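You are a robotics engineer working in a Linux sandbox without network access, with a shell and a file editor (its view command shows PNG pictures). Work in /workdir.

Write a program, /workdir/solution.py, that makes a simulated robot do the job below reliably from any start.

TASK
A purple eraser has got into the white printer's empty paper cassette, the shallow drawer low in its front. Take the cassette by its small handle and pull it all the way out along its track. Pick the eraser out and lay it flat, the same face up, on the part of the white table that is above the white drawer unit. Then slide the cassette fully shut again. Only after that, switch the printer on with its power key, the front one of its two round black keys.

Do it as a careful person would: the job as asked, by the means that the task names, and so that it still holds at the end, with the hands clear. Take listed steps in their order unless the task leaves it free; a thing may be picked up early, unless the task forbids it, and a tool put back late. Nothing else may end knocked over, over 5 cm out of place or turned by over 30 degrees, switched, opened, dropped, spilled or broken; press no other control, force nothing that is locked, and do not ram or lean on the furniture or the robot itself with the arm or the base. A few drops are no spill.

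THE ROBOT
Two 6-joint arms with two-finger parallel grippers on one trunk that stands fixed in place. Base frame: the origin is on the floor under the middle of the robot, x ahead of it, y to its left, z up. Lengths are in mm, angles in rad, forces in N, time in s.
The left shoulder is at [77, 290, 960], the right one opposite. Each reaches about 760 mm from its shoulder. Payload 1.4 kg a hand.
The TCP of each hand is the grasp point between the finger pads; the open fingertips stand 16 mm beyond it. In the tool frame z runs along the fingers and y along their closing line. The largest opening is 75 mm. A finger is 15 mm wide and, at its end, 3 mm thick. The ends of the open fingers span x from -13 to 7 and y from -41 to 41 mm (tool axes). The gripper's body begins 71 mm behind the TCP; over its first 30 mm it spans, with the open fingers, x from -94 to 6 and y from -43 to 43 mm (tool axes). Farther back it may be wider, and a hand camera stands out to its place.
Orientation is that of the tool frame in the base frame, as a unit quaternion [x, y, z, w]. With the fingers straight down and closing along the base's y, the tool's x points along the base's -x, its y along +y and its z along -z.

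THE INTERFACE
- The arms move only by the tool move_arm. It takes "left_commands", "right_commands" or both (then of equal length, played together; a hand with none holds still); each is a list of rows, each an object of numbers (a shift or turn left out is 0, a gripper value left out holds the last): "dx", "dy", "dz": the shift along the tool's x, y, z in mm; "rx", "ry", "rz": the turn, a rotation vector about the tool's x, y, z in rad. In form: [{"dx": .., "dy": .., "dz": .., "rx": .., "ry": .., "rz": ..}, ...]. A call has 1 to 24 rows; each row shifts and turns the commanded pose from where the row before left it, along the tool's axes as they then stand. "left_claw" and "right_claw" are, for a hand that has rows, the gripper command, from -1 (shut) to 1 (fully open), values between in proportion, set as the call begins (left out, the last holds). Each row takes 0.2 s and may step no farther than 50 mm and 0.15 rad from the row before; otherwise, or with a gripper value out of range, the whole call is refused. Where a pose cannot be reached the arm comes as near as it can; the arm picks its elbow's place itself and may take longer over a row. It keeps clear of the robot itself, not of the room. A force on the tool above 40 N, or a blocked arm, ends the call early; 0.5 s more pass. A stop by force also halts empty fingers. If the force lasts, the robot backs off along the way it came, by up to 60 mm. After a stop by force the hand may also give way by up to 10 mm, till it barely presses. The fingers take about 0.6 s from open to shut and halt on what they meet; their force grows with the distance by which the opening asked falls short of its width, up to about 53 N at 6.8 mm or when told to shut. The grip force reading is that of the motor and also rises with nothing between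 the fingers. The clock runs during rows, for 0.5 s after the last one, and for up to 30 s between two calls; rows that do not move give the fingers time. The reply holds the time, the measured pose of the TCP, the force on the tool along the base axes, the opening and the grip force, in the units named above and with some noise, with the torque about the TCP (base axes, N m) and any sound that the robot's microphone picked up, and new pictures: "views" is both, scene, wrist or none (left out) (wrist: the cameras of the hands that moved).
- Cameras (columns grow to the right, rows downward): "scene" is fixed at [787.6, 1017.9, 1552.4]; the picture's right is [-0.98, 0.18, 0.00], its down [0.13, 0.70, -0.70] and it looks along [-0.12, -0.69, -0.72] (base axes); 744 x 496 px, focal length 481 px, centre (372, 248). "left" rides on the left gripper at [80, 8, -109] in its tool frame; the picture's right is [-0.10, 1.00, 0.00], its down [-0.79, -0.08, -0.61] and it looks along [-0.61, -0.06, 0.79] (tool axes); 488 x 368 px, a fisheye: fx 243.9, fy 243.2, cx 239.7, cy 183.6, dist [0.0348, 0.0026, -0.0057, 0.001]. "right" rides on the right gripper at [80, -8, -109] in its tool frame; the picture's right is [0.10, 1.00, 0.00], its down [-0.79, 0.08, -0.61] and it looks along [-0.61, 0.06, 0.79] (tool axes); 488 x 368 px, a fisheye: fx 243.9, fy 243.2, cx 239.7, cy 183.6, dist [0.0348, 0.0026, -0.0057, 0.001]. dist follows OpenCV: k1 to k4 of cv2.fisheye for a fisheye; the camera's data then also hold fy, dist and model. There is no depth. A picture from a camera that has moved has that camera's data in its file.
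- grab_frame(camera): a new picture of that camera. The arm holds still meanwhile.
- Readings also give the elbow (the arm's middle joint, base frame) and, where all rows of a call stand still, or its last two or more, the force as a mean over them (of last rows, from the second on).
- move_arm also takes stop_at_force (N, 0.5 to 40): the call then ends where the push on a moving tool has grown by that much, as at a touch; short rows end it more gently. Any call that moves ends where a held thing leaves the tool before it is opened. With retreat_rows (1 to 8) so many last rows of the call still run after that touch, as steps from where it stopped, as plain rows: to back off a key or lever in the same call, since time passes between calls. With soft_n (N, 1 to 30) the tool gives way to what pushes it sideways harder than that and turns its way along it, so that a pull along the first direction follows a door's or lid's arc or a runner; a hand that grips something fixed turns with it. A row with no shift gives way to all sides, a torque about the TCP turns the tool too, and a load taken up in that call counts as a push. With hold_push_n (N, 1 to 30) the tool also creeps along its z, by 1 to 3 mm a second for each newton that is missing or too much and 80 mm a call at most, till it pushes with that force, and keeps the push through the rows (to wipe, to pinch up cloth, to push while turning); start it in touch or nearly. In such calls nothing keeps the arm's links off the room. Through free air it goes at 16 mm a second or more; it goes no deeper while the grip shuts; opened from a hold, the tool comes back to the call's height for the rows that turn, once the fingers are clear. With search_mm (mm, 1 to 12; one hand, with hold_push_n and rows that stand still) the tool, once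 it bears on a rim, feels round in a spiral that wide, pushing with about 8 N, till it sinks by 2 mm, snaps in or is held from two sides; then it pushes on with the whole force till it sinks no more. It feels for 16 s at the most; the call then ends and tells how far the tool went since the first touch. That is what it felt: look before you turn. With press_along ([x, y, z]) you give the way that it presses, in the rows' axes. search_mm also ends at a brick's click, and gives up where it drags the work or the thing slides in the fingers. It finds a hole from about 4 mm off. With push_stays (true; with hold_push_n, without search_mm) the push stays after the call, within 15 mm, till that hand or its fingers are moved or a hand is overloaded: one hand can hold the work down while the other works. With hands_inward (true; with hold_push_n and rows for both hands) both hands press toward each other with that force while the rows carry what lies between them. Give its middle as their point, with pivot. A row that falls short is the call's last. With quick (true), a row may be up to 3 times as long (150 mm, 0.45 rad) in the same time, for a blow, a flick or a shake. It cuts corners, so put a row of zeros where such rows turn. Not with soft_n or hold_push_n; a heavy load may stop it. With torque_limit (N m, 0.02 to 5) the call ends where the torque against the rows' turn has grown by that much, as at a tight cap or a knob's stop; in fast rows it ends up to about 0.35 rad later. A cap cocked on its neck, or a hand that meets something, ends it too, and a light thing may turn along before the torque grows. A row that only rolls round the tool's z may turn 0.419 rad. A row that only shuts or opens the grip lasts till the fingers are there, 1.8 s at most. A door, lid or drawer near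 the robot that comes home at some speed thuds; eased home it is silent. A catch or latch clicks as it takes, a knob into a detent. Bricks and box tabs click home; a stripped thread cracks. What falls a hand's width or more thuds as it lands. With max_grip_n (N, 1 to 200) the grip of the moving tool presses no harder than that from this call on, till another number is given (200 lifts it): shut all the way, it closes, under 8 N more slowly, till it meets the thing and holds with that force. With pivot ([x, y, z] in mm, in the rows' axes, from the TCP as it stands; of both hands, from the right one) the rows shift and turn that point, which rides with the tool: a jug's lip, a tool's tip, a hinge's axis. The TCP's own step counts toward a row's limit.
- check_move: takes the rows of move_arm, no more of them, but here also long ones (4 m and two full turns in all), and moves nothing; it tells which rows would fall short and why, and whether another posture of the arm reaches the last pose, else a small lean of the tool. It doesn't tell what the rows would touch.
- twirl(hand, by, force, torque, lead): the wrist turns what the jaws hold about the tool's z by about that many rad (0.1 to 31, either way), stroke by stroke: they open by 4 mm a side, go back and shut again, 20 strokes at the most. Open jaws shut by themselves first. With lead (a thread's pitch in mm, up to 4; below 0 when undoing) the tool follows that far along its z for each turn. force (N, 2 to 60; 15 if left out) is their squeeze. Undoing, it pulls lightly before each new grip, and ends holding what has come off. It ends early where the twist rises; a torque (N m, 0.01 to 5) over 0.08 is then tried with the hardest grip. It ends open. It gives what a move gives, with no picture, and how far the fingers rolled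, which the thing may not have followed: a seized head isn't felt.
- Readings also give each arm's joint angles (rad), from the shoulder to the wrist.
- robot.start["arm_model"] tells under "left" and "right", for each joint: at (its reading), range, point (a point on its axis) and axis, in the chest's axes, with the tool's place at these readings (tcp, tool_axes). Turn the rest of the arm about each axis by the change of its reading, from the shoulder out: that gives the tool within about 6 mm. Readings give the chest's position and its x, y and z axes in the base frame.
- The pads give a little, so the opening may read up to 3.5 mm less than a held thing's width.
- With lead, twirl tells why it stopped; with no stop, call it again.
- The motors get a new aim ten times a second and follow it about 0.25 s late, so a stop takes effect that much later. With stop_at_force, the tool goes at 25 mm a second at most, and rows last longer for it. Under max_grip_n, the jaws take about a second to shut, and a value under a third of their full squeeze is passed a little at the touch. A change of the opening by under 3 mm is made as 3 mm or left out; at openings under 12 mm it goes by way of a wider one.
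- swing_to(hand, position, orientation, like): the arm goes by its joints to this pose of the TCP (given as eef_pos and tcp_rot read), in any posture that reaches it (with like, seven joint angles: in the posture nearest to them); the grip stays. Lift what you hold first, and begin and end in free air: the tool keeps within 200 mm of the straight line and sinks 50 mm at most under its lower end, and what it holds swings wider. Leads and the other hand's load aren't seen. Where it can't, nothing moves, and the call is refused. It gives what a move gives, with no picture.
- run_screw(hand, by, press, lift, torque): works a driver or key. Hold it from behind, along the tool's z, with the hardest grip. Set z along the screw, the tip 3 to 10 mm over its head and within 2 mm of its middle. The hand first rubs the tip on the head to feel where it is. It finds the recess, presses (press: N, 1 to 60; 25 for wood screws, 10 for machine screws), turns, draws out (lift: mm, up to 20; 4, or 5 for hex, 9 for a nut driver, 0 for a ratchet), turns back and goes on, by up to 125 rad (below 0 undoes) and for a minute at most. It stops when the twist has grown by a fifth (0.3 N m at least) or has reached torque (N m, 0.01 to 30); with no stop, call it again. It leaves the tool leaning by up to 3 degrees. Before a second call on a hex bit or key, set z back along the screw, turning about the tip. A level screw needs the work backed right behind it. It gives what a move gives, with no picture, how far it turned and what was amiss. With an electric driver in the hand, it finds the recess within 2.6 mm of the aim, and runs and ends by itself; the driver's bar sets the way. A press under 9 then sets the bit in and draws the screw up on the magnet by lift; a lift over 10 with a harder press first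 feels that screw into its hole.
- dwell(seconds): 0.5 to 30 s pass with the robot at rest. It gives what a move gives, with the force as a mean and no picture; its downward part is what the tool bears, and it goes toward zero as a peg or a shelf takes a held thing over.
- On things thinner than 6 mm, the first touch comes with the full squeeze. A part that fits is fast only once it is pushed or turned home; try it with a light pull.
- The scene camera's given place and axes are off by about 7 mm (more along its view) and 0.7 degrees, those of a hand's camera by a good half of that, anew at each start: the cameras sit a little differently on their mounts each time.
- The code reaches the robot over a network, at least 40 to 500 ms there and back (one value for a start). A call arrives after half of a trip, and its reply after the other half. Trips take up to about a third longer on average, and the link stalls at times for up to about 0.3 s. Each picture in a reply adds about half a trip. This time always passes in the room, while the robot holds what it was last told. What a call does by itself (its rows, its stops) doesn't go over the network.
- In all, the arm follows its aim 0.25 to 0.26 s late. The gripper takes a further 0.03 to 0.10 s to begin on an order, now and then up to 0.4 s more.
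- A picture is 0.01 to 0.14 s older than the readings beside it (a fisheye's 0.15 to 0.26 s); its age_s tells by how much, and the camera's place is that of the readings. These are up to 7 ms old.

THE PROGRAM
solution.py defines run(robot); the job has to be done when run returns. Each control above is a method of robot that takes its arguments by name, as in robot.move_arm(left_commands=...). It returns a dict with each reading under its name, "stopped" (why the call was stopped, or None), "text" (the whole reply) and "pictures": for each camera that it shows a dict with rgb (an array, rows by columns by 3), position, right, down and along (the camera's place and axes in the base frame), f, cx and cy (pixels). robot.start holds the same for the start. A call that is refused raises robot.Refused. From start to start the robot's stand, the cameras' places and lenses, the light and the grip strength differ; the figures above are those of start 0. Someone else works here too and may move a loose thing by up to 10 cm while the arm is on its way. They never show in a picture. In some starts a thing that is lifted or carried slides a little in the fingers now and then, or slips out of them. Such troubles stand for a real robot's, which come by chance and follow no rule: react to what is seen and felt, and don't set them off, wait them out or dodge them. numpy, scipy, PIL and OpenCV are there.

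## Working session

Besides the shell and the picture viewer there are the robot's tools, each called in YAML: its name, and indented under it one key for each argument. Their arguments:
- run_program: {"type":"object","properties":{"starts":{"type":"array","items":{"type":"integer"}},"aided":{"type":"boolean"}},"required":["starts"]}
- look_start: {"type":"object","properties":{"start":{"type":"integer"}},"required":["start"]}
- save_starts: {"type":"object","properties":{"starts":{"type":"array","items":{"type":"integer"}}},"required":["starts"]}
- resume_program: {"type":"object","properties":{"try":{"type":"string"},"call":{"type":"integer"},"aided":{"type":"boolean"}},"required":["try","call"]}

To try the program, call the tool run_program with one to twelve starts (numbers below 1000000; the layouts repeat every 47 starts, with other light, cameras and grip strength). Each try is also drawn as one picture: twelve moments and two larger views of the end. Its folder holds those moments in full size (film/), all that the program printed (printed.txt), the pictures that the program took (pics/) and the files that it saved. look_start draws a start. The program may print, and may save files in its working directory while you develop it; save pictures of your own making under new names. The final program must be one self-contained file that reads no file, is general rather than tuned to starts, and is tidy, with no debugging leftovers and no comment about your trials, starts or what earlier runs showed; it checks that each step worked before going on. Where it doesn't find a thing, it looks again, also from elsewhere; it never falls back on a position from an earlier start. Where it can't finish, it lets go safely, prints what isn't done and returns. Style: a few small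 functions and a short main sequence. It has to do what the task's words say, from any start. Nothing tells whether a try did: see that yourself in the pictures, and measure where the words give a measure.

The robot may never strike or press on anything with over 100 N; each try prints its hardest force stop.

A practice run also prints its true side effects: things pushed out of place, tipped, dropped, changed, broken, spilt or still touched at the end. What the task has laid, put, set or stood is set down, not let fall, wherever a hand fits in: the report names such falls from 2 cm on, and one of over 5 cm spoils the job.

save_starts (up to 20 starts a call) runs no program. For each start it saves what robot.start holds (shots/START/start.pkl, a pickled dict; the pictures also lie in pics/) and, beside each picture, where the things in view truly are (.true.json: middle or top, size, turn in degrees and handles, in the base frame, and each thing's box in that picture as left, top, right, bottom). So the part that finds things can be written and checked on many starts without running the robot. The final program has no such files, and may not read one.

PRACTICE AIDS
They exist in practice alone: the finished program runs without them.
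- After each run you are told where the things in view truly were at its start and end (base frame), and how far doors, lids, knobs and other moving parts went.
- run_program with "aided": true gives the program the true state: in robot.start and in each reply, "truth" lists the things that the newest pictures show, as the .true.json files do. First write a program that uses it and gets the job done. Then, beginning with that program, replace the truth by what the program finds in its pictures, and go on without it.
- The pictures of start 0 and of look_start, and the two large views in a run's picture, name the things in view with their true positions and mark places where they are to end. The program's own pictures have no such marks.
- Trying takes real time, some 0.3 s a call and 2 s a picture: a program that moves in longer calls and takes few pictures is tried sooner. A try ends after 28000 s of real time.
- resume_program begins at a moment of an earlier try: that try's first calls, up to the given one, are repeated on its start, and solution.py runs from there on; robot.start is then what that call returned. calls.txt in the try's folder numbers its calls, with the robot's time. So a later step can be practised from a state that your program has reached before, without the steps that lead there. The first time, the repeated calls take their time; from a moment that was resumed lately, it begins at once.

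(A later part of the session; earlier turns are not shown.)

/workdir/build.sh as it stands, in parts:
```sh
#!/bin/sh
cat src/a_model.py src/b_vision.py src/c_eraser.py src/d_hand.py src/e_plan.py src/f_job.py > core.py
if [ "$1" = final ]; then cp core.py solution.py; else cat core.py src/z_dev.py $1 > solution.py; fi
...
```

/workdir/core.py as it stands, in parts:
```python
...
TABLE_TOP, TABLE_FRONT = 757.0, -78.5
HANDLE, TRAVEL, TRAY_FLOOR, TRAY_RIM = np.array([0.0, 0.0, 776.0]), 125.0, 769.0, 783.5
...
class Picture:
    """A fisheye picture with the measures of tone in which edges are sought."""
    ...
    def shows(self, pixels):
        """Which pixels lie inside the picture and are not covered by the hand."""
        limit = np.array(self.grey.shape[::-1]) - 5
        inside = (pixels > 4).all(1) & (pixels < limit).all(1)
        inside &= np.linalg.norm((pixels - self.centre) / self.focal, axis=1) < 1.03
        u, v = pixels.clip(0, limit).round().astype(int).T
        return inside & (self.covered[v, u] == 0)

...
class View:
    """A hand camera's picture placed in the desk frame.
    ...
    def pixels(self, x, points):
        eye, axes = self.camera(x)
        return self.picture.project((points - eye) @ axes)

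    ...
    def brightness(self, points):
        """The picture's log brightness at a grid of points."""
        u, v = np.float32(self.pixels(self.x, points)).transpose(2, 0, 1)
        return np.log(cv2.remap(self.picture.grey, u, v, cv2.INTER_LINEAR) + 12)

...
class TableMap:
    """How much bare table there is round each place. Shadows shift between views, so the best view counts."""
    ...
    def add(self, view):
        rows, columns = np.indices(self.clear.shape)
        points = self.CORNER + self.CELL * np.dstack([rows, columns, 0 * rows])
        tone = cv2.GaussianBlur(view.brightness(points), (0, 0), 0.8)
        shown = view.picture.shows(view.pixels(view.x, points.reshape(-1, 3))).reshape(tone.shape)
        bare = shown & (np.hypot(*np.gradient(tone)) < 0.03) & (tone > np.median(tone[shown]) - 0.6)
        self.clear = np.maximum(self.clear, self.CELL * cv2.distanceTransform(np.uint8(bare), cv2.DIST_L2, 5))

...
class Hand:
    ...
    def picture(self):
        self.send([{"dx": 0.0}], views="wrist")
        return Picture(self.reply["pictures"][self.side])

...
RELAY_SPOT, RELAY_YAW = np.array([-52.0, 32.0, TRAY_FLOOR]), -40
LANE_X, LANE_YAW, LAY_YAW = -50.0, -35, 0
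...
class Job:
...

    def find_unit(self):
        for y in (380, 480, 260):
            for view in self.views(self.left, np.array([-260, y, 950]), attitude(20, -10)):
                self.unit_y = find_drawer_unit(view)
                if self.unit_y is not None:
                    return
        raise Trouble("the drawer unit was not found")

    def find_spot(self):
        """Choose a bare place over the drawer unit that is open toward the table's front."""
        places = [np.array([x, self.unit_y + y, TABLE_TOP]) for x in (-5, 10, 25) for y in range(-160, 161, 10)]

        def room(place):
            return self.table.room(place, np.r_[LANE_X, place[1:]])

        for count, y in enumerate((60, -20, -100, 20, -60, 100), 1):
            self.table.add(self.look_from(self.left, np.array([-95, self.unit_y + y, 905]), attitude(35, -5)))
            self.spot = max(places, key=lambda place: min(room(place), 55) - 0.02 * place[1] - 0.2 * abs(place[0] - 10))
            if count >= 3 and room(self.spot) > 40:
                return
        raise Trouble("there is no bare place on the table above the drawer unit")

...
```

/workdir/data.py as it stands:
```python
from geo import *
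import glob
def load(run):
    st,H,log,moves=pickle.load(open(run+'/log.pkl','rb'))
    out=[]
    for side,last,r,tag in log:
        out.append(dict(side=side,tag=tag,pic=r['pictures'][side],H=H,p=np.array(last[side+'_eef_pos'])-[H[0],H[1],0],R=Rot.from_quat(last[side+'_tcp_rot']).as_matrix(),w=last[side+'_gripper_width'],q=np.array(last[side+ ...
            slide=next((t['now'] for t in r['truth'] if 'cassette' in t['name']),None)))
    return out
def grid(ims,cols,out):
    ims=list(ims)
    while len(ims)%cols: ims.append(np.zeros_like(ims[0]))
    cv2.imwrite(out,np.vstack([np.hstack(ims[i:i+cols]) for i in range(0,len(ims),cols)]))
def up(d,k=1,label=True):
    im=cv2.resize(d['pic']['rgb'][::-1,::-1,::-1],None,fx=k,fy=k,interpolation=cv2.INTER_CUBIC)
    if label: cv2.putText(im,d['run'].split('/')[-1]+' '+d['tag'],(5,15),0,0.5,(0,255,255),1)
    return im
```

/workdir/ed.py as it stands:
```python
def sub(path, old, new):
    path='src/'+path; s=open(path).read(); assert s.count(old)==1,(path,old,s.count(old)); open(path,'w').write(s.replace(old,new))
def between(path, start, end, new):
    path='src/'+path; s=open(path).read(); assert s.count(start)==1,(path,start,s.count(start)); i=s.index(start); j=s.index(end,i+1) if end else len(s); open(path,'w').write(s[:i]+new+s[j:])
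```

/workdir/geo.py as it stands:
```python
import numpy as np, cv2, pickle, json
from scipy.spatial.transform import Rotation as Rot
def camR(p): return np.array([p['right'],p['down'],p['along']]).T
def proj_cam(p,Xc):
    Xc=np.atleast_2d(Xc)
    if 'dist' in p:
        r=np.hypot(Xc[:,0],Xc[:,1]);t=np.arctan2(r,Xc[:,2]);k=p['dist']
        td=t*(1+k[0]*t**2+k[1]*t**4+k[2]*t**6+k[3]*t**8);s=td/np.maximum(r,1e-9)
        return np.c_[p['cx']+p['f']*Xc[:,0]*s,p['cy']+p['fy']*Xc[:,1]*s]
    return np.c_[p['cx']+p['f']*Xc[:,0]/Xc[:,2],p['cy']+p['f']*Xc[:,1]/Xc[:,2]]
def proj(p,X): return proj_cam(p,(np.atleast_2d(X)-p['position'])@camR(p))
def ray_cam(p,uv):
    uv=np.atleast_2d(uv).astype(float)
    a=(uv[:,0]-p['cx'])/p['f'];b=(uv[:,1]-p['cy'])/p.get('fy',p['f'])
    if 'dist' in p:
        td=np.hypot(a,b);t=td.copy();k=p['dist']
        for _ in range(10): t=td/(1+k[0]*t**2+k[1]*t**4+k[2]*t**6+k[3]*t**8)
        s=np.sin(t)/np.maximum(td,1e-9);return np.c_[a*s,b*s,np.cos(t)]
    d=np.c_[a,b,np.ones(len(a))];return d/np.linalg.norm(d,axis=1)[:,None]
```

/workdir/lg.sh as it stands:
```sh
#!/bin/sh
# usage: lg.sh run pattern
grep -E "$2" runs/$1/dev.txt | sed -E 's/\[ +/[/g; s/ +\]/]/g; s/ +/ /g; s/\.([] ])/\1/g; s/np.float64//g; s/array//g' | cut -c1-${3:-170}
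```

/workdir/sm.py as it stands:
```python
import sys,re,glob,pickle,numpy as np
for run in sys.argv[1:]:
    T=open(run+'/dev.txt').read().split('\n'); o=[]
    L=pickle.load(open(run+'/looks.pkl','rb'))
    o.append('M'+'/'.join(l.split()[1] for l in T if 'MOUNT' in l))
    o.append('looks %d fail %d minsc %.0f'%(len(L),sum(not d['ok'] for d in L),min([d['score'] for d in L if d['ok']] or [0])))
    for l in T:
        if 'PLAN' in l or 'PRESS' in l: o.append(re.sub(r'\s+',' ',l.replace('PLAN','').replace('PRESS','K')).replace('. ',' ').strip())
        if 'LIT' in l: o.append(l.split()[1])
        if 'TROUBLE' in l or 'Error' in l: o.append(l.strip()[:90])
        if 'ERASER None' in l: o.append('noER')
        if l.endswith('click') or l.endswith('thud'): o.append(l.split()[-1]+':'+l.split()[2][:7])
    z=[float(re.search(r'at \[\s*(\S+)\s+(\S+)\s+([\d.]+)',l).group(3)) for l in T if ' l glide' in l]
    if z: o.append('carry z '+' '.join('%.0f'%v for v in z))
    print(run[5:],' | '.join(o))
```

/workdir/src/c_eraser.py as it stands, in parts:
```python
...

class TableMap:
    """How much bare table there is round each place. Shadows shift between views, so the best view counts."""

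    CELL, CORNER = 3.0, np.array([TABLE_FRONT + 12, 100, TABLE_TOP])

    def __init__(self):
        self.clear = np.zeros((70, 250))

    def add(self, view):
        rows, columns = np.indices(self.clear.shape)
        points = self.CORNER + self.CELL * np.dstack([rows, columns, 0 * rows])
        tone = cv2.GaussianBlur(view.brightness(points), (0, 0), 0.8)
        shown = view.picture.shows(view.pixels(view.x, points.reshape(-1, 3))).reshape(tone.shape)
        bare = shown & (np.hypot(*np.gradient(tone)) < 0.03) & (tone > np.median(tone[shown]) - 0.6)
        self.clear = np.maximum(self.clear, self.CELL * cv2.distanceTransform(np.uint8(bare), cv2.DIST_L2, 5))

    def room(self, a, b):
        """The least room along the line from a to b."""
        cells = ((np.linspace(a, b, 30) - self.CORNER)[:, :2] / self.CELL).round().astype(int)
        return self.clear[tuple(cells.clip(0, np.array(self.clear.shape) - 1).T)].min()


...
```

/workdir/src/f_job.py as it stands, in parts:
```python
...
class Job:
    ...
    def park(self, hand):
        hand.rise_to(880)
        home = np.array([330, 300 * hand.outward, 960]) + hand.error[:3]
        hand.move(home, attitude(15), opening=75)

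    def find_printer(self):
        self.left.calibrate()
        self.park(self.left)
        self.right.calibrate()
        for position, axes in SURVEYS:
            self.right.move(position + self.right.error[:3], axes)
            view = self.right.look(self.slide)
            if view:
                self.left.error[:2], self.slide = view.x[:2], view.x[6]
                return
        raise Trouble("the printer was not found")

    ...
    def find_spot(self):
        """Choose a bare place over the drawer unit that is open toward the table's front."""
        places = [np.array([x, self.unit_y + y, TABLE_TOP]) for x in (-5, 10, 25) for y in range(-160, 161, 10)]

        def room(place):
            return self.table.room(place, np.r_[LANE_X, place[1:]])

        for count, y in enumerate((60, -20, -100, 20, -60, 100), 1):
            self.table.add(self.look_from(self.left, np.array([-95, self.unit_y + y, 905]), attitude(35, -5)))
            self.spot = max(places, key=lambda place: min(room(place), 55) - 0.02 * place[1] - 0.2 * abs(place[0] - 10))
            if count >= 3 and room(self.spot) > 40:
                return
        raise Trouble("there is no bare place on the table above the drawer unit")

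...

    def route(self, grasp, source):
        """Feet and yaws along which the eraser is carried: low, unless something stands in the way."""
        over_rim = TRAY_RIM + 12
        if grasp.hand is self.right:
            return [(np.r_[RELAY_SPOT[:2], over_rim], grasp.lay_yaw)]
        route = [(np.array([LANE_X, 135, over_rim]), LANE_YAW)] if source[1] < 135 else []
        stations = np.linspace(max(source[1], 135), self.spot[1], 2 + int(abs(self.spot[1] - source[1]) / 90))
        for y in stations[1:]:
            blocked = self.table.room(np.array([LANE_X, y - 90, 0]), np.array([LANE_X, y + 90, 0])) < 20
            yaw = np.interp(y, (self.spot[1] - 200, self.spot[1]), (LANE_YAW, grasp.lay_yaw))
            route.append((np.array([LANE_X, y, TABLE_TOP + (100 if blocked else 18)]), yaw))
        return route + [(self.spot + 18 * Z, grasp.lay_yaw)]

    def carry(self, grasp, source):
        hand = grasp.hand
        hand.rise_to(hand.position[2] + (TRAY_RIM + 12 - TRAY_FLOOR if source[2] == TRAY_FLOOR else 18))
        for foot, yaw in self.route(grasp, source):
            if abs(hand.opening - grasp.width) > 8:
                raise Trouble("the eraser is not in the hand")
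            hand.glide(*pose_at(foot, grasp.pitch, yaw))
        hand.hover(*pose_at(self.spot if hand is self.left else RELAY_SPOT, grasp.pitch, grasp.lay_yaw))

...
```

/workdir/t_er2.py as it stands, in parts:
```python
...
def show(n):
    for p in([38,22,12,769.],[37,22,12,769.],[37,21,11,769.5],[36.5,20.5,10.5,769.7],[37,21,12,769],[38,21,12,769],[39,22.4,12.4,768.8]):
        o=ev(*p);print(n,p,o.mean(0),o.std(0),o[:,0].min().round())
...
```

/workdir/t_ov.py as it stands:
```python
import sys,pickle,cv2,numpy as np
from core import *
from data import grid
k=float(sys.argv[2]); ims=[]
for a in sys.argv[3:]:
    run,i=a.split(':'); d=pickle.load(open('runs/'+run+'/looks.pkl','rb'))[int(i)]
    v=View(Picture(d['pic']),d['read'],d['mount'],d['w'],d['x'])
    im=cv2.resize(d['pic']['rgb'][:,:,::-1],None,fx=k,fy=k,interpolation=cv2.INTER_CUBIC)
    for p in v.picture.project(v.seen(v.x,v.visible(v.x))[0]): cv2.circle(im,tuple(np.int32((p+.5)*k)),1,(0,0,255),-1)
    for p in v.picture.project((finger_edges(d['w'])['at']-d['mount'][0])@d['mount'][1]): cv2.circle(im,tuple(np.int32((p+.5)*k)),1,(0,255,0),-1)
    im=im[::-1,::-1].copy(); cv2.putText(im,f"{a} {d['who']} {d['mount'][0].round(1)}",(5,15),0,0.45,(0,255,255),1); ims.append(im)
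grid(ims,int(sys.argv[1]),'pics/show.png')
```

run_program:
  starts: [100,101,102,103,104]

```text
start 100: the program ran to its end; ended at 196 s after 145 calls; force stops 0; side effects: none; picture: runs/011_start100/film.png
truly, at the start (base frame, mm): printer paper cassette middle [700.0, -83.0, 770.0], slid to 0.0 (shut 0.0, open 125.0); white table top [700.0, 430.0, 757.0], turned -90.0 degrees; printer power key middle [674.0, 25.0, 817.0], slid to -0.0 (shut 0.0, open 2.0); hole punch lever middle [660.0, 212.0, 815.0], turned to -0.0 degrees (shut 0.0, open 16.0); hole punch middle [670.0, 210.0, 776.0], turned -100.0 degrees; roll end cap middle [532.0, -502.0, 908.0], turned -90.0 degrees
truly, at the end (base frame, mm): printer paper cassette middle [700.0, -83.0, 770.0], slid to 0.1 (shut 0.0, open 125.0); eraser middle [626.0, 459.0, 763.0], turned -90.0 degrees; white table top [700.0, 430.0, 757.0], turned -90.0 degrees; printer power key middle [674.0, 25.0, 817.0], slid to -0.0 (shut 0.0, open 2.0); roll end cap middle [532.0, -502.0, 908.0], turned -90.0 degrees; roll end cap middle [534.0, -554.0, 909.0], turned -90.0 degrees; hole punch lever middle [660.0, 212.0, 815.0], turned to -0.0 degrees (shut 0.0, open 16.0); roll end cap middle [531.0, -636.0, 917.0], turned -90.0 degrees; hole punch middle [670.0, 210.0, 776.0], turned -100.0 degrees; roll end cap middle [529.0, -641.0, 857.0], turned -90.0 degrees; glitter gold vinyl roll middle [696.0, -502.0, 908.0], turned -90.0 degrees; printer lid middle [734.0, -220.0, 842.0], turned to -0.0 degrees (shut 0.0, open 85.0); pale vinyl roll middle [713.0, -501.0, 965.0], turned -90.0 degrees; pearl vinyl roll middle [718.0, -502.0, 1018.0], turned -90.0 degrees; roll end cap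 middle [532.0, -690.0, 973.0], turned -90.0 degrees; matt red vinyl roll middle [708.0, -505.0, 851.0], turned -90.0 degrees
truly, parts that move: printer paper cassette slides from 0 (shut) to 125 (open) mm: 0 at the start, 0 to 125 on the way, 0.1 at the end; printer power key slides from 0 (shut) to 2 (open) mm: -0 at the start, -0 to 1.1 on the way, -0 at the end; hole punch lever turns from 0 (shut) to 16 (open) degrees: -0 at the start, -0 to -0 on the way, -0 at the end; printer print key slides from 0 (shut) to 2 (open) mm: -0 at the start, -0 to -0 on the way, -0 at the end; stapler arm turns from 0 (shut) to 9 (open) degrees: -0 at the start, -0 to -0 on the way, -0 at the end; printer lid turns from 0 (shut) to 85 (open) degrees: -0 at the start, -0 to -0 on the way, -0 at the end; top white drawer unit drawer slides from 0 (shut) to 265 (open) mm: 0 at the start, 0 to 0 on the way, 0 at the end; swatch book cover turns from 0 (shut) to 180 (open) degrees: -0 at the start, -0 to -0 on the way, -0 at the end

start 101: the program ran to its end; ended at 36 s after 23 calls; force stops 0; side effects: none; picture: runs/011_start101/film.png
truly, at the start (base frame, mm): printer paper cassette middle [650.0, -133.0, 770.0], slid to 0.0 (shut 0.0, open 125.0); white table top [650.0, 380.0, 757.0], turned -90.0 degrees; printer power key middle [624.0, -25.0, 817.0], slid to -0.0 (shut 0.0, open 2.0); printer print key middle [664.0, -25.0, 831.0], slid to -0.0 (shut 0.0, open 2.0); hole punch lever middle [610.0, 162.0, 815.0], turned to -0.0 degrees (shut 0.0, open 16.0); printer lid middle [684.0, -270.0, 842.0], turned to -0.0 degrees (shut 0.0, open 85.0); roll end cap middle [482.0, -552.0, 908.0], turned -90.0 degrees
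truly, at the end (base frame, mm): printer paper cassette middle [650.0, -133.0, 770.0], slid to 0.0 (shut 0.0, open 125.0); white table top [650.0, 380.0, 757.0], turned -90.0 degrees; printer power key middle [624.0, -25.0, 817.0], slid to -0.0 (shut 0.0, open 2.0); roll end cap middle [482.0, -552.0, 908.0], turned -90.0 degrees; hole punch lever middle [610.0, 162.0, 815.0], turned to -0.0 degrees (shut 0.0, open 16.0); roll end cap middle [484.0, -604.0, 909.0], turned -90.0 degrees; printer lid middle [684.0, -270.0, 842.0], turned to -0.0 degrees (shut 0.0, open 85.0); hole punch middle [620.0, 160.0, 776.0], turned -100.0 degrees; stapler arm middle [700.0, 348.0, 798.0], turned to -0.0 degrees (shut 0.0, open 9.0); glitter gold vinyl roll middle [646.0, -552.0, 908.0], turned -90.0 degrees; stapler middle [700.0, 350.0, 773.0], turned -82.0 degrees; transfer printer middle [695.0, -244.0, 813.0], turned -90.0 degrees; pale vinyl roll middle [663.0, -551.0, 965.0], turned -90.0 degrees; roll end cap middle [481.0, -686.0, 917.0], turned -90.0 degrees; matt red vinyl roll middle [658.0, -555.0, 851.0], turned -90.0 degrees; pearl vinyl roll middle [668.0, -552.0, 1018.0], turned -90.0 degrees
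truly, parts that move: printer paper cassette slides from 0 (shut) to 125 (open) mm: 0 at the start, 0 to 0 on the way, 0 at the end; printer power key slides from 0 (shut) to 2 (open) mm: -0 at the start, -0 to -0 on the way, -0 at the end; printer print key slides from 0 (shut) to 2 (open) mm: -0 at the start, -0 to -0 on the way, -0 at the end; hole punch lever turns from 0 (shut) to 16 (open) degrees: -0 at the start, -0 to -0 on the way, -0 at the end; printer lid turns from 0 (shut) to 85 (open) degrees: -0 at the start, -0 to -0 on the way, -0 at the end; stapler arm turns from 0 (shut) to 9 (open) degrees: -0 at the start, -0 to -0 on the way, -0 at the end; top white drawer unit drawer slides from 0 (shut) to 265 (open) mm: 0 at the start, 0 to 0 on the way, 0 at the end
trouble: there is no bare place on the table above the drawer unit
Stopped because there is no bare place on the table above the drawer unit. Not done: find a place for the eraser, pull the cassette out, lay the eraser on the table, shut the cassette, switch the printer on

start 102: the program ran to its end; ended at 286 s after 196 calls; force stops 0; side effects: none; picture: runs/011_start102/film.png
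truly, at the start (base frame, mm): printer paper cassette middle [750.0, -133.0, 770.0], slid to 0.0 (shut 0.0, open 125.0); white table top [750.0, 380.0, 757.0], turned -90.0 degrees; printer power key middle [724.0, -25.0, 817.0], slid to -0.0 (shut 0.0, open 2.0); roll end cap middle [582.0, -552.0, 908.0], turned -90.0 degrees; roll end cap middle [584.0, -604.0, 909.0], turned -90.0 degrees; roll end cap middle [581.0, -686.0, 917.0], turned -90.0 degrees; roll end cap middle [579.0, -691.0, 857.0], turned -90.0 degrees; roll end cap middle [582.0, -740.0, 973.0], turned -90.0 degrees; hole punch lever middle [710.0, 162.0, 815.0], turned to -0.0 degrees (shut 0.0, open 16.0); roll end cap middle [586.0, -746.0, 911.0], turned -90.0 degrees; roll end cap middle [592.0, -744.0, 1027.0], turned -90.0 degrees
truly, at the end (base frame, mm): printer paper cassette middle [750.0, -133.0, 770.0], slid to 0.1 (shut 0.0, open 125.0); eraser middle [674.0, 427.0, 763.0], turned 0.0 degrees; white table top [750.0, 380.0, 757.0], turned -90.0 degrees; printer power key middle [724.0, -25.0, 817.0], slid to -0.0 (shut 0.0, open 2.0); roll end cap middle [582.0, -552.0, 908.0], turned -90.0 degrees; roll end cap middle [584.0, -604.0, 909.0], turned -90.0 degrees; hole punch lever middle [710.0, 162.0, 815.0], turned to -0.0 degrees (shut 0.0, open 16.0)
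truly, parts that move: printer paper cassette slides from 0 (shut) to 125 (open) mm: 0 at the start, 0 to 125 on the way, 0.1 at the end; printer power key slides from 0 (shut) to 2 (open) mm: -0 at the start, -0 to 0.5 on the way, -0 at the end; hole punch lever turns from 0 (shut) to 16 (open) degrees: -0 at the start, -0 to -0 on the way, -0 at the end; printer print key slides from 0 (shut) to 2 (open) mm: -0 at the start, -0 to -0 on the way, -0 at the end; stapler arm turns from 0 (shut) to 9 (open) degrees: -0 at the start, -0 to -0 on the way, -0 at the end; printer lid turns from 0 (shut) to 85 (open) degrees: -0 at the start, -0 to -0 on the way, -0 at the end; top white drawer unit drawer slides from 0 (shut) to 265 (open) mm: 0 at the start, 0 to 0 on the way, 0 at the end; swatch book cover turns from 0 (shut) to 180 (open) degrees: -0 at the start, -0 to -0 on the way, -0 at the end

start 103: the program ran to its end; ended at 36 s after 23 calls; force stops 0; side effects: none; picture: runs/011_start103/film.png
truly, at the start (base frame, mm): printer paper cassette middle [700.0, -133.0, 770.0], slid to 0.0 (shut 0.0, open 125.0); white table top [700.0, 380.0, 757.0], turned -90.0 degrees; printer power key middle [674.0, -25.0, 817.0], slid to -0.0 (shut 0.0, open 2.0); roll end cap middle [532.0, -552.0, 908.0], turned -90.0 degrees; printer lid middle [734.0, -270.0, 842.0], turned to -0.0 degrees (shut 0.0, open 85.0); hole punch lever middle [660.0, 162.0, 815.0], turned to -0.0 degrees (shut 0.0, open 16.0); roll end cap middle [534.0, -604.0, 909.0], turned -90.0 degrees
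truly, at the end (base frame, mm): printer paper cassette middle [700.0, -133.0, 770.0], slid to 0.0 (shut 0.0, open 125.0); white table top [700.0, 380.0, 757.0], turned -90.0 degrees; printer power key middle [674.0, -25.0, 817.0], slid to -0.0 (shut 0.0, open 2.0); roll end cap middle [532.0, -552.0, 908.0], turned -90.0 degrees; roll end cap middle [534.0, -604.0, 909.0], turned -90.0 degrees; hole punch lever middle [660.0, 162.0, 815.0], turned to -0.0 degrees (shut 0.0, open 16.0); hole punch middle [670.0, 160.0, 776.0], turned -100.0 degrees; printer lid middle [734.0, -270.0, 842.0], turned to -0.0 degrees (shut 0.0, open 85.0); roll end cap middle [531.0, -686.0, 917.0], turned -90.0 degrees
truly, parts that move: printer paper cassette slides from 0 (shut) to 125 (open) mm: 0 at the start, 0 to 0 on the way, 0 at the end; printer power key slides from 0 (shut) to 2 (open) mm: -0 at the start, -0 to -0 on the way, -0 at the end; printer lid turns from 0 (shut) to 85 (open) degrees: -0 at the start, -0 to -0 on the way, -0 at the end; hole punch lever turns from 0 (shut) to 16 (open) degrees: -0 at the start, -0 to -0 on the way, -0 at the end; printer print key slides from 0 (shut) to 2 (open) mm: -0 at the start, -0 to -0 on the way, -0 at the end; stapler arm turns from 0 (shut) to 9 (open) degrees: -0 at the start, -0 to -0 on the way, -0 at the end; top white drawer unit drawer slides from 0 (shut) to 265 (open) mm: 0 at the start, 0 to 0 on the way, 0 at the end
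trouble: there is no bare place on the table above the drawer unit
Stopped because there is no bare place on the table above the drawer unit. Not done: find a place for the eraser, pull the cassette out, lay the eraser on the table, shut the cassette, switch the printer on

start 104: the program ran to its end; ended at 284 s after 193 calls; force stops 0; side effects: none; picture: runs/011_start104/film.png
truly, at the start (base frame, mm): printer paper cassette middle [750.0, -83.0, 770.0], slid to 0.0 (shut 0.0, open 125.0); white table top [750.0, 430.0, 757.0], turned -90.0 degrees; printer power key middle [724.0, 25.0, 817.0], slid to -0.0 (shut 0.0, open 2.0)
truly, at the end (base frame, mm): printer paper cassette middle [750.0, -83.0, 770.0], slid to 0.0 (shut 0.0, open 125.0); eraser middle [673.0, 465.0, 763.0], turned 0.0 degrees; white table top [750.0, 430.0, 757.0], turned -90.0 degrees; printer power key middle [724.0, 25.0, 817.0], slid to -0.0 (shut 0.0, open 2.0); roll end cap middle [582.0, -502.0, 908.0], turned -90.0 degrees; roll end cap middle [584.0, -554.0, 909.0], turned -90.0 degrees; hole punch lever middle [710.0, 212.0, 815.0], turned to -0.0 degrees (shut 0.0, open 16.0); roll end cap middle [581.0, -636.0, 917.0], turned -90.0 degrees; roll end cap middle [579.0, -641.0, 857.0], turned -90.0 degrees; hole punch middle [720.0, 210.0, 776.0], turned -100.0 degrees
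truly, parts that move: printer paper cassette slides from 0 (shut) to 125 (open) mm: 0 at the start, 0 to 125 on the way, 0 at the end; printer power key slides from 0 (shut) to 2 (open) mm: -0 at the start, -0 to 0.7 on the way, -0 at the end; hole punch lever turns from 0 (shut) to 16 (open) degrees: -0 at the start, -0 to -0 on the way, -0 at the end; printer print key slides from 0 (shut) to 2 (open) mm: -0 at the start, -0 to -0 on the way, -0 at the end; printer lid turns from 0 (shut) to 85 (open) degrees: -0 at the start, -0 to -0 on the way, -0 at the end; stapler arm turns from 0 (shut) to 9 (open) degrees: -0 at the start, -0 to -0 on the way, -0 at the end; top white drawer unit drawer slides from 0 (shut) to 265 (open) mm: 0 at the start, 0 to 0 on the way, 0 at the end; swatch book cover turns from 0 (shut) to 180 (open) degrees: -0 at the start, -0 to -0 on the way, -0 at the end
```

```bash
cd /workdir && python3 sm.py runs/011_*
```

```text
011_start100 M0.97/0.97 | looks 17 fail 0 minsc 93 | left [48 0.5 75 62 0 ] spot [ 10 555.1 757 ] | click:run_cas | K left [ 53 110 832.] 54 | -0.231 | click:sink_to | -0.361 | carry z 812 788 791 792 789 788 797 863 806
011_start101 M0.97/0.95 | looks 8 fail 0 minsc 90 | TROUBLE there is no bare place on the table above the drawer unit
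011_start102 M0.96/0.97 | looks 20 fail 1 minsc 36 | right [39 0.8 75 62 50 ] spot [ 10 564 757.] | left [ 57 -39.7 38 22 0 ] spot [ 10 564 757.] | click:run_cas | K right [ 50.1 104.8 830.2] 69 | -0.225 | click:sink_to | -0.37 | carry z 812 875 802 788 789 791 792 865 807
011_start103 M0.98/0.96 | looks 8 fail 0 minsc 97 | TROUBLE there is no bare place on the table above the drawer unit
011_start104 M0.96/0.97 | looks 19 fail 0 minsc 71 | right [42 1.1 75 62 50 ] spot [ 10 554.8 757 ] | left [ 48 -42.9 38 22 0 ] spot [ 10 554.8 757 ] | click:run_cas | K left [ 50.1 111.2 830.2] 69 | -0.216 | click:sink_to | -0.311 | carry z 813 790 790 791 790 795 864 807
```

```bash
cd /workdir && cat > t_map.py <<'E'
import pickle,sys,cv2,numpy as np
from core import *
from data import grid
def view(d): return View(Picture(d['pic']),d['read'],d['mount'],d['w'],d['x'])
ims=[]
for run in sys.argv[1:]:
  L=pickle.load(open(run+'/looks.pkl','rb')); M=TableMap()
  for d in [d for d in L if 'find_spot' in d['who'] or 'find_unit' in d['who']][:4]:
    v=view(d); m=TableMap(); m.add(v); M.add(v)
    r,c=np.indices(m.clear.shape); px=np.float32(v.pixels(v.x,m.CORNER+m.CELL*np.dstack([r,c,0*r])))
    im=cv2.remap(d['pic']['rgb'][:,:,::-1].copy(),px[...,0],px[...,1],cv2.INTER_LINEAR)
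    for a in (im,*[np.dstack([np.uint8(np.where(k.clear>0,60+2*k.clear,0).clip(0,255))]*3) for k in (m,M)]): ims.append(cv2.resize(a[::-1,::-1],None,fx=1.9,fy=1.7))
    cv2.putText(ims[-3],run[-3:],(3,14),0,.5,(0,255,255))
grid(ims,3,'pics/show.png')
E
python3 t_map.py runs/011_start10[13]; ./lg.sh 011_start102 "LOOK" 130 | sed -n '8,14p'
```

```text
 LOOK 7 True 136.0 0.72 x [-667.5 132.7 4.8] [0.5 -1.4 -0.6] 124.6 moved [1.5 -1.6 0.1] [0.2 -0.3 -0.3]
 LOOK 8 True 133.0 0.67 x [-666.7 135.6 -1.2] [0.1 0.3 1.7] 125.0 moved [-0 1.7 -1.6] [0.7 0.3 0.1]
 LOOK 9 True 58.0 0.87 x [-668.2 132.2 2.8] [0.6 -1.5 -0.3] 125.6 moved [-0.7 -0.5 -1.9] [0.2 -0 0.3]
 LOOK 10 True 131.0 0.66 x [-667.1 135.3 -1.3] [0.2 0.3 1.7] 123.2 moved [-0.3 -0.3 -0.1] [0 -0 -0]
 LOOK 11 True 129.0 0.7 x [-666.7 135.2 -3.4] [-0.3 0.7 1.3] 123.1 moved [0.3 -0.1 -2] [-0.4 0.4 -0.4]
 LOOK 12 True 74.0 0.67 x [-666.1 137.1 0.3] [-1 0.6 1.5] 124.6 moved [0.6 1.8 3.7] [-0.7 -0.1 0.2]
 LOOK 13 True 149.0 0.73 x [-668 134.2 4.6] [0.5 -1.5 -0.1] 123.3 moved [0.2 2 1.7] [-0.1 -0 0.2]
```

View /workdir/pics/show.png

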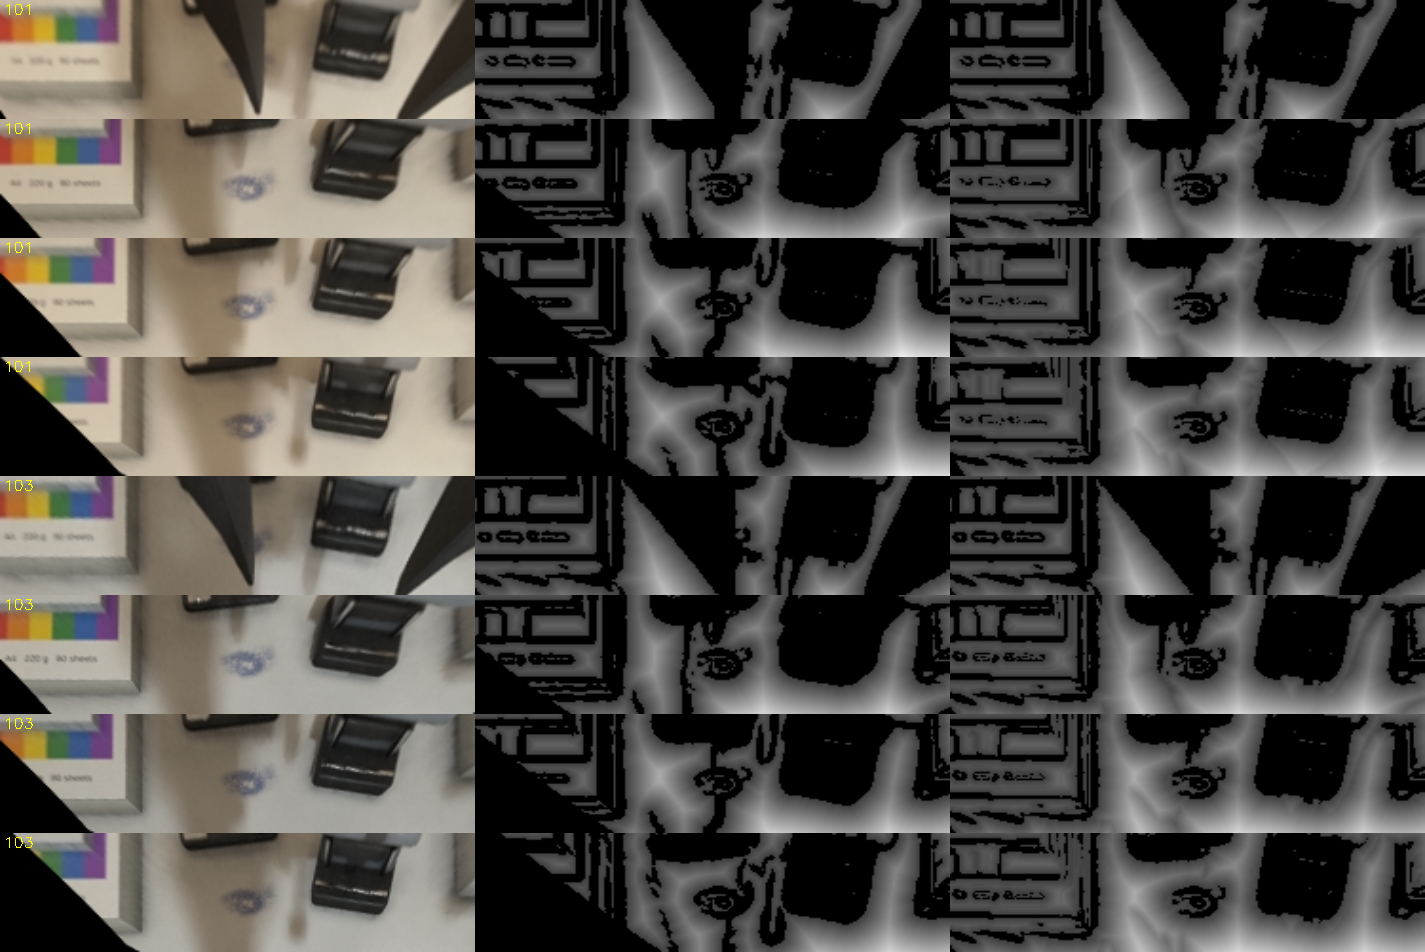

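```bash
cd /workdir && python3 - <<'E'
from ed import *
between('c_eraser.py','class TableMap:','    def room(self','''class TableMap:
    """How much bare table there is round each place. Shadows shift between views, things don't."""

    CELL, CORNER = 3.0, np.array([TABLE_FRONT + 12, 100, TABLE_TOP])

    def __init__(self):
        self.taken, self.clear = np.ones((70, 250), np.uint8), np.zeros((70, 250))

    def add(self, view):
        rows, columns = np.indices(self.taken.shape)
        points = self.CORNER + self.CELL * np.dstack([rows, columns, 0 * rows])
        tone = cv2.GaussianBlur(view.brightness(points), (0, 0), 0.8)
        shown = view.picture.shows(view.pixels(view.x, points.reshape(-1, 3))).reshape(tone.shape)
        bare = shown & (np.hypot(*np.gradient(tone)) < 0.035) & (tone > np.median(tone[shown]) - 0.6)
        self.taken &= cv2.dilate(np.uint8(~bare), np.ones((3, 3)))
        _, labels, stats, _ = cv2.connectedComponentsWithStats(self.taken)
        specks = stats[labels, cv2.CC_STAT_AREA] < 60
        self.clear = self.CELL * cv2.distanceTransform(np.uint8((self.taken == 0) | specks), cv2.DIST_L2, 5)

''')
between('f_job.py','    def route(self','    def carry(self','''    def route(self, grasp, source):
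        """Feet and yaws along which the eraser is carried: low along the table's front, if that is bare."""
        over_rim = TRAY_RIM + 12
        if grasp.hand is self.right:
            return [(np.r_[RELAY_SPOT[:2], over_rim], grasp.lay_yaw)]
        first, last = np.array([LANE_X, max(source[1], 135), over_rim]), np.r_[LANE_X, self.spot[1:]]
        height = TABLE_TOP + (18 if self.table.room(first, last) > 15 else 100)
        route = [(first, LANE_YAW)] if source[1] < 135 else []
        for y in np.linspace(first[1], last[1], 2 + int(abs(last[1] - first[1]) / 90))[1:]:
            route.append((np.array([LANE_X, y, height]), np.interp(y - last[1], (-200, 0), (LANE_YAW, grasp.lay_yaw))))
        return route + [(self.spot + 18 * Z, grasp.lay_yaw)]

''')
sub('f_job.py','''view.x[:2], view.x[6]
                return
''','''view.x[:2], view.x[6]
                return self.park(self.right)
''')
sub('f_job.py','count >= 3 and room(self.spot) > 40','count >= 3 and room(self.spot) > 50 - 3 * count')
sub('f_job.py','min(room(place), 55)','min(room(place), 50)')
E
./build.sh; cat > t_map.py <<'E'
import pickle,sys,cv2,numpy as np
from core import *
from data import grid
def view(d): return View(Picture(d['pic']),d['read'],d['mount'],d['w'],d['x'])
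ims=[]
for run in sys.argv[1:]:
    L=pickle.load(open(run+'/looks.pkl','rb')); M=TableMap()
    for d in [d for d in L if 'find_spot' in d['who']][:3]: M.add(view(d))
    places=[np.array([x,433+y,TABLE_TOP]) for x in (-5,10,25) for y in range(-160,161,10)]
    room=lambda p:M.room(p,np.r_[LANE_X,p[1:]])
    s=max(places,key=lambda p:min(room(p),50)-.02*p[1]-.2*abs(p[0]-10))
    im=cv2.resize(np.dstack([np.uint8(np.where(M.clear>0,60+2*M.clear,0).clip(0,255))]*3)[::-1,::-1],None,fx=1.9,fy=1.7)
    cv2.putText(im,f"{run[-3:]} {s[:2]} {room(s):.0f} lane {M.room(np.array([LANE_X,135,0]),np.r_[LANE_X,s[1:]]):.0f}",(3,14),0,.5,(0,255,255)); ims.append(im)
grid(ims,3,'pics/show.png')
E
python3 t_map.py runs/011_start10? runs/010_start10[134]; ./lg.sh 011_start102 "." 150 | grep -B3 -A4 "False" | cut -c1-150; python3 - <<'E'
import pickle
for i,d in enumerate(pickle.load(open('/workdir/runs/011_start102/looks.pkl','rb'))):
    if d['score']<70: print(i,d['who'],d['ok'],round(d['score']),round(d['share'],2))
E
```

```text
984 solution.py
276.5 r rise_to<switch_on cmd [6.1 2.5 36.7] got [2.8 0.6 27.6] at [55.3 107.3 861.2] F [-3 -1 -2] w 0.0 39.5 el 0.904 
277.7 r rise_to<switch_on cmd [1.2 0.5 9.1] got [1.1 1.2 10.4] at [56.4 108.5 871.6] F [-7 -3 -0] w 0.0 38.6 el 0.902 
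278.7 r look_from<switch_on cmd [1.3 -0.5 14] got [2.3 -0.5 16.1] at [58.7 108 887.7] F [-4 -1 -2] w 0.0 39.7 el 0.908 
 LOOK 18 False 35.0 0.66 x [-669.7 133.9 1.8] [0.4 -1 0] 0.3 moved [0.5 -1.1 -0.9] [0 0.2 0.1]
281.2 r look_from<switch_on cmd [-21.2 15.2 12.6] got [-20.5 15 15.1] at [38.4 122.8 903.1] F [12 5 -1] w 0.0 39.6 el 1.021 
 LOOK 19 True 36.0 0.69 x [-668.3 132.3 1.3] [0.3 -1.1 -0.1] 0.3 moved [1.9 -2.7 -1.5] [-0.1 0.1 -0]
 LIT -0.37
285.6 r park<switch_on cmd [-292.6 -335.1 -120.8] got [-377.7 -284.9 61.1] at [-337.5 -164.7 962.4] F [5 0 2] w 75.0 0.1 el 1.958 
9 look_from<pick True 58 0.87
16 look_from<switch_on True 46 0.77
17 look_from<switch_on True 36 0.68
18 look_from<switch_on False 35 0.66
19 look_from<switch_on True 36 0.69
```

View /workdir/pics/show.png

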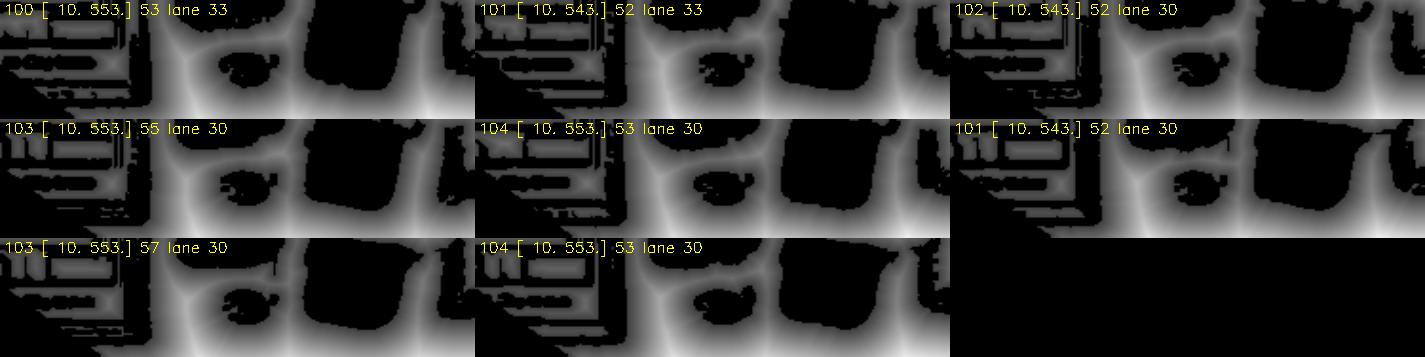

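```bash
cd /workdir && python3 t_ov.py 3 1.0 011_start102:16 011_start102:17 011_start102:19 011_start102:9 011_start102:11 011_start104:17;  ./lg.sh 011_start102 "switch_on|LOOK 1[6-9]" 135 | sed -E 's/cmd \[[^]]*\] got \[[^]]*\] //; s/w 0.0 [0-9.]* //; s/<switch_on//' | awk 'NR<6 || NR%3==0 || /click|LOOK/'
```

```text
247.3 r look_from at [-33.5 96.6 917.8] F [-8 -4 1] el 1.487 
 LOOK 16 True 46.0 0.77 x [-667.9 132 2.3] [0.6 -1.4 -0.2] 0.3 moved [0.4 0.2 -2] [0.2 -0.2 0.3]
250.4 r look_from at [58.1 114.5 889.3] F [-11 -6 1] el 0.902 
 LOOK 17 True 36.0 0.68 x [-670.2 135 2.8] [0.4 -1.2 -0.1] 0.3 moved [-2.3 3 0.5] [-0.2 0.2 0.1]
252.8 r line_up at [59.7 107.6 889.8] F [-11 -4 2] el 0.902 
253.8 r line_up at [59.4 107.6 889.8] F [3 0 0] el 0.904 
257.2 r sink_to at [54.6 106.5 867.2] F [0 0 2] el 0.916 
260.1 r line_up at [53.4 106 857.4] F [-3 -2 3] el 0.916 
263.5 r sink_to at [51.4 105.6 839.8] F [-0 0 2] el 0.916 
266.4 r sink_to at [50 105 832.8] F [-5 -2 2] el 0.916 
269.4 r sink_to at [50.6 106.1 831.8] F [-2 -2 2] el 0.916 
272.4 r sink_to at [52.4 106.2 831.9] F [2 0 2] el 0.918 
273.3 r sink_to at [52.6 106.9 831] F [-7 -4 5] el 0.915 click
276.5 r rise_to at [55.3 107.3 861.2] F [-3 -1 -2] el 0.904 
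 LOOK 18 False 35.0 0.66 x [-669.7 133.9 1.8] [0.4 -1 0] 0.3 moved [0.5 -1.1 -0.9] [0 0.2 0.1]
 LOOK 19 True 36.0 0.69 x [-668.3 132.3 1.3] [0.3 -1.1 -0.1] 0.3 moved [1.9 -2.7 -1.5] [-0.1 0.1 -0]
285.6 r park at [-337.5 -164.7 962.4] F [5 0 2] w 75.0 0.1 el 1.958 
```

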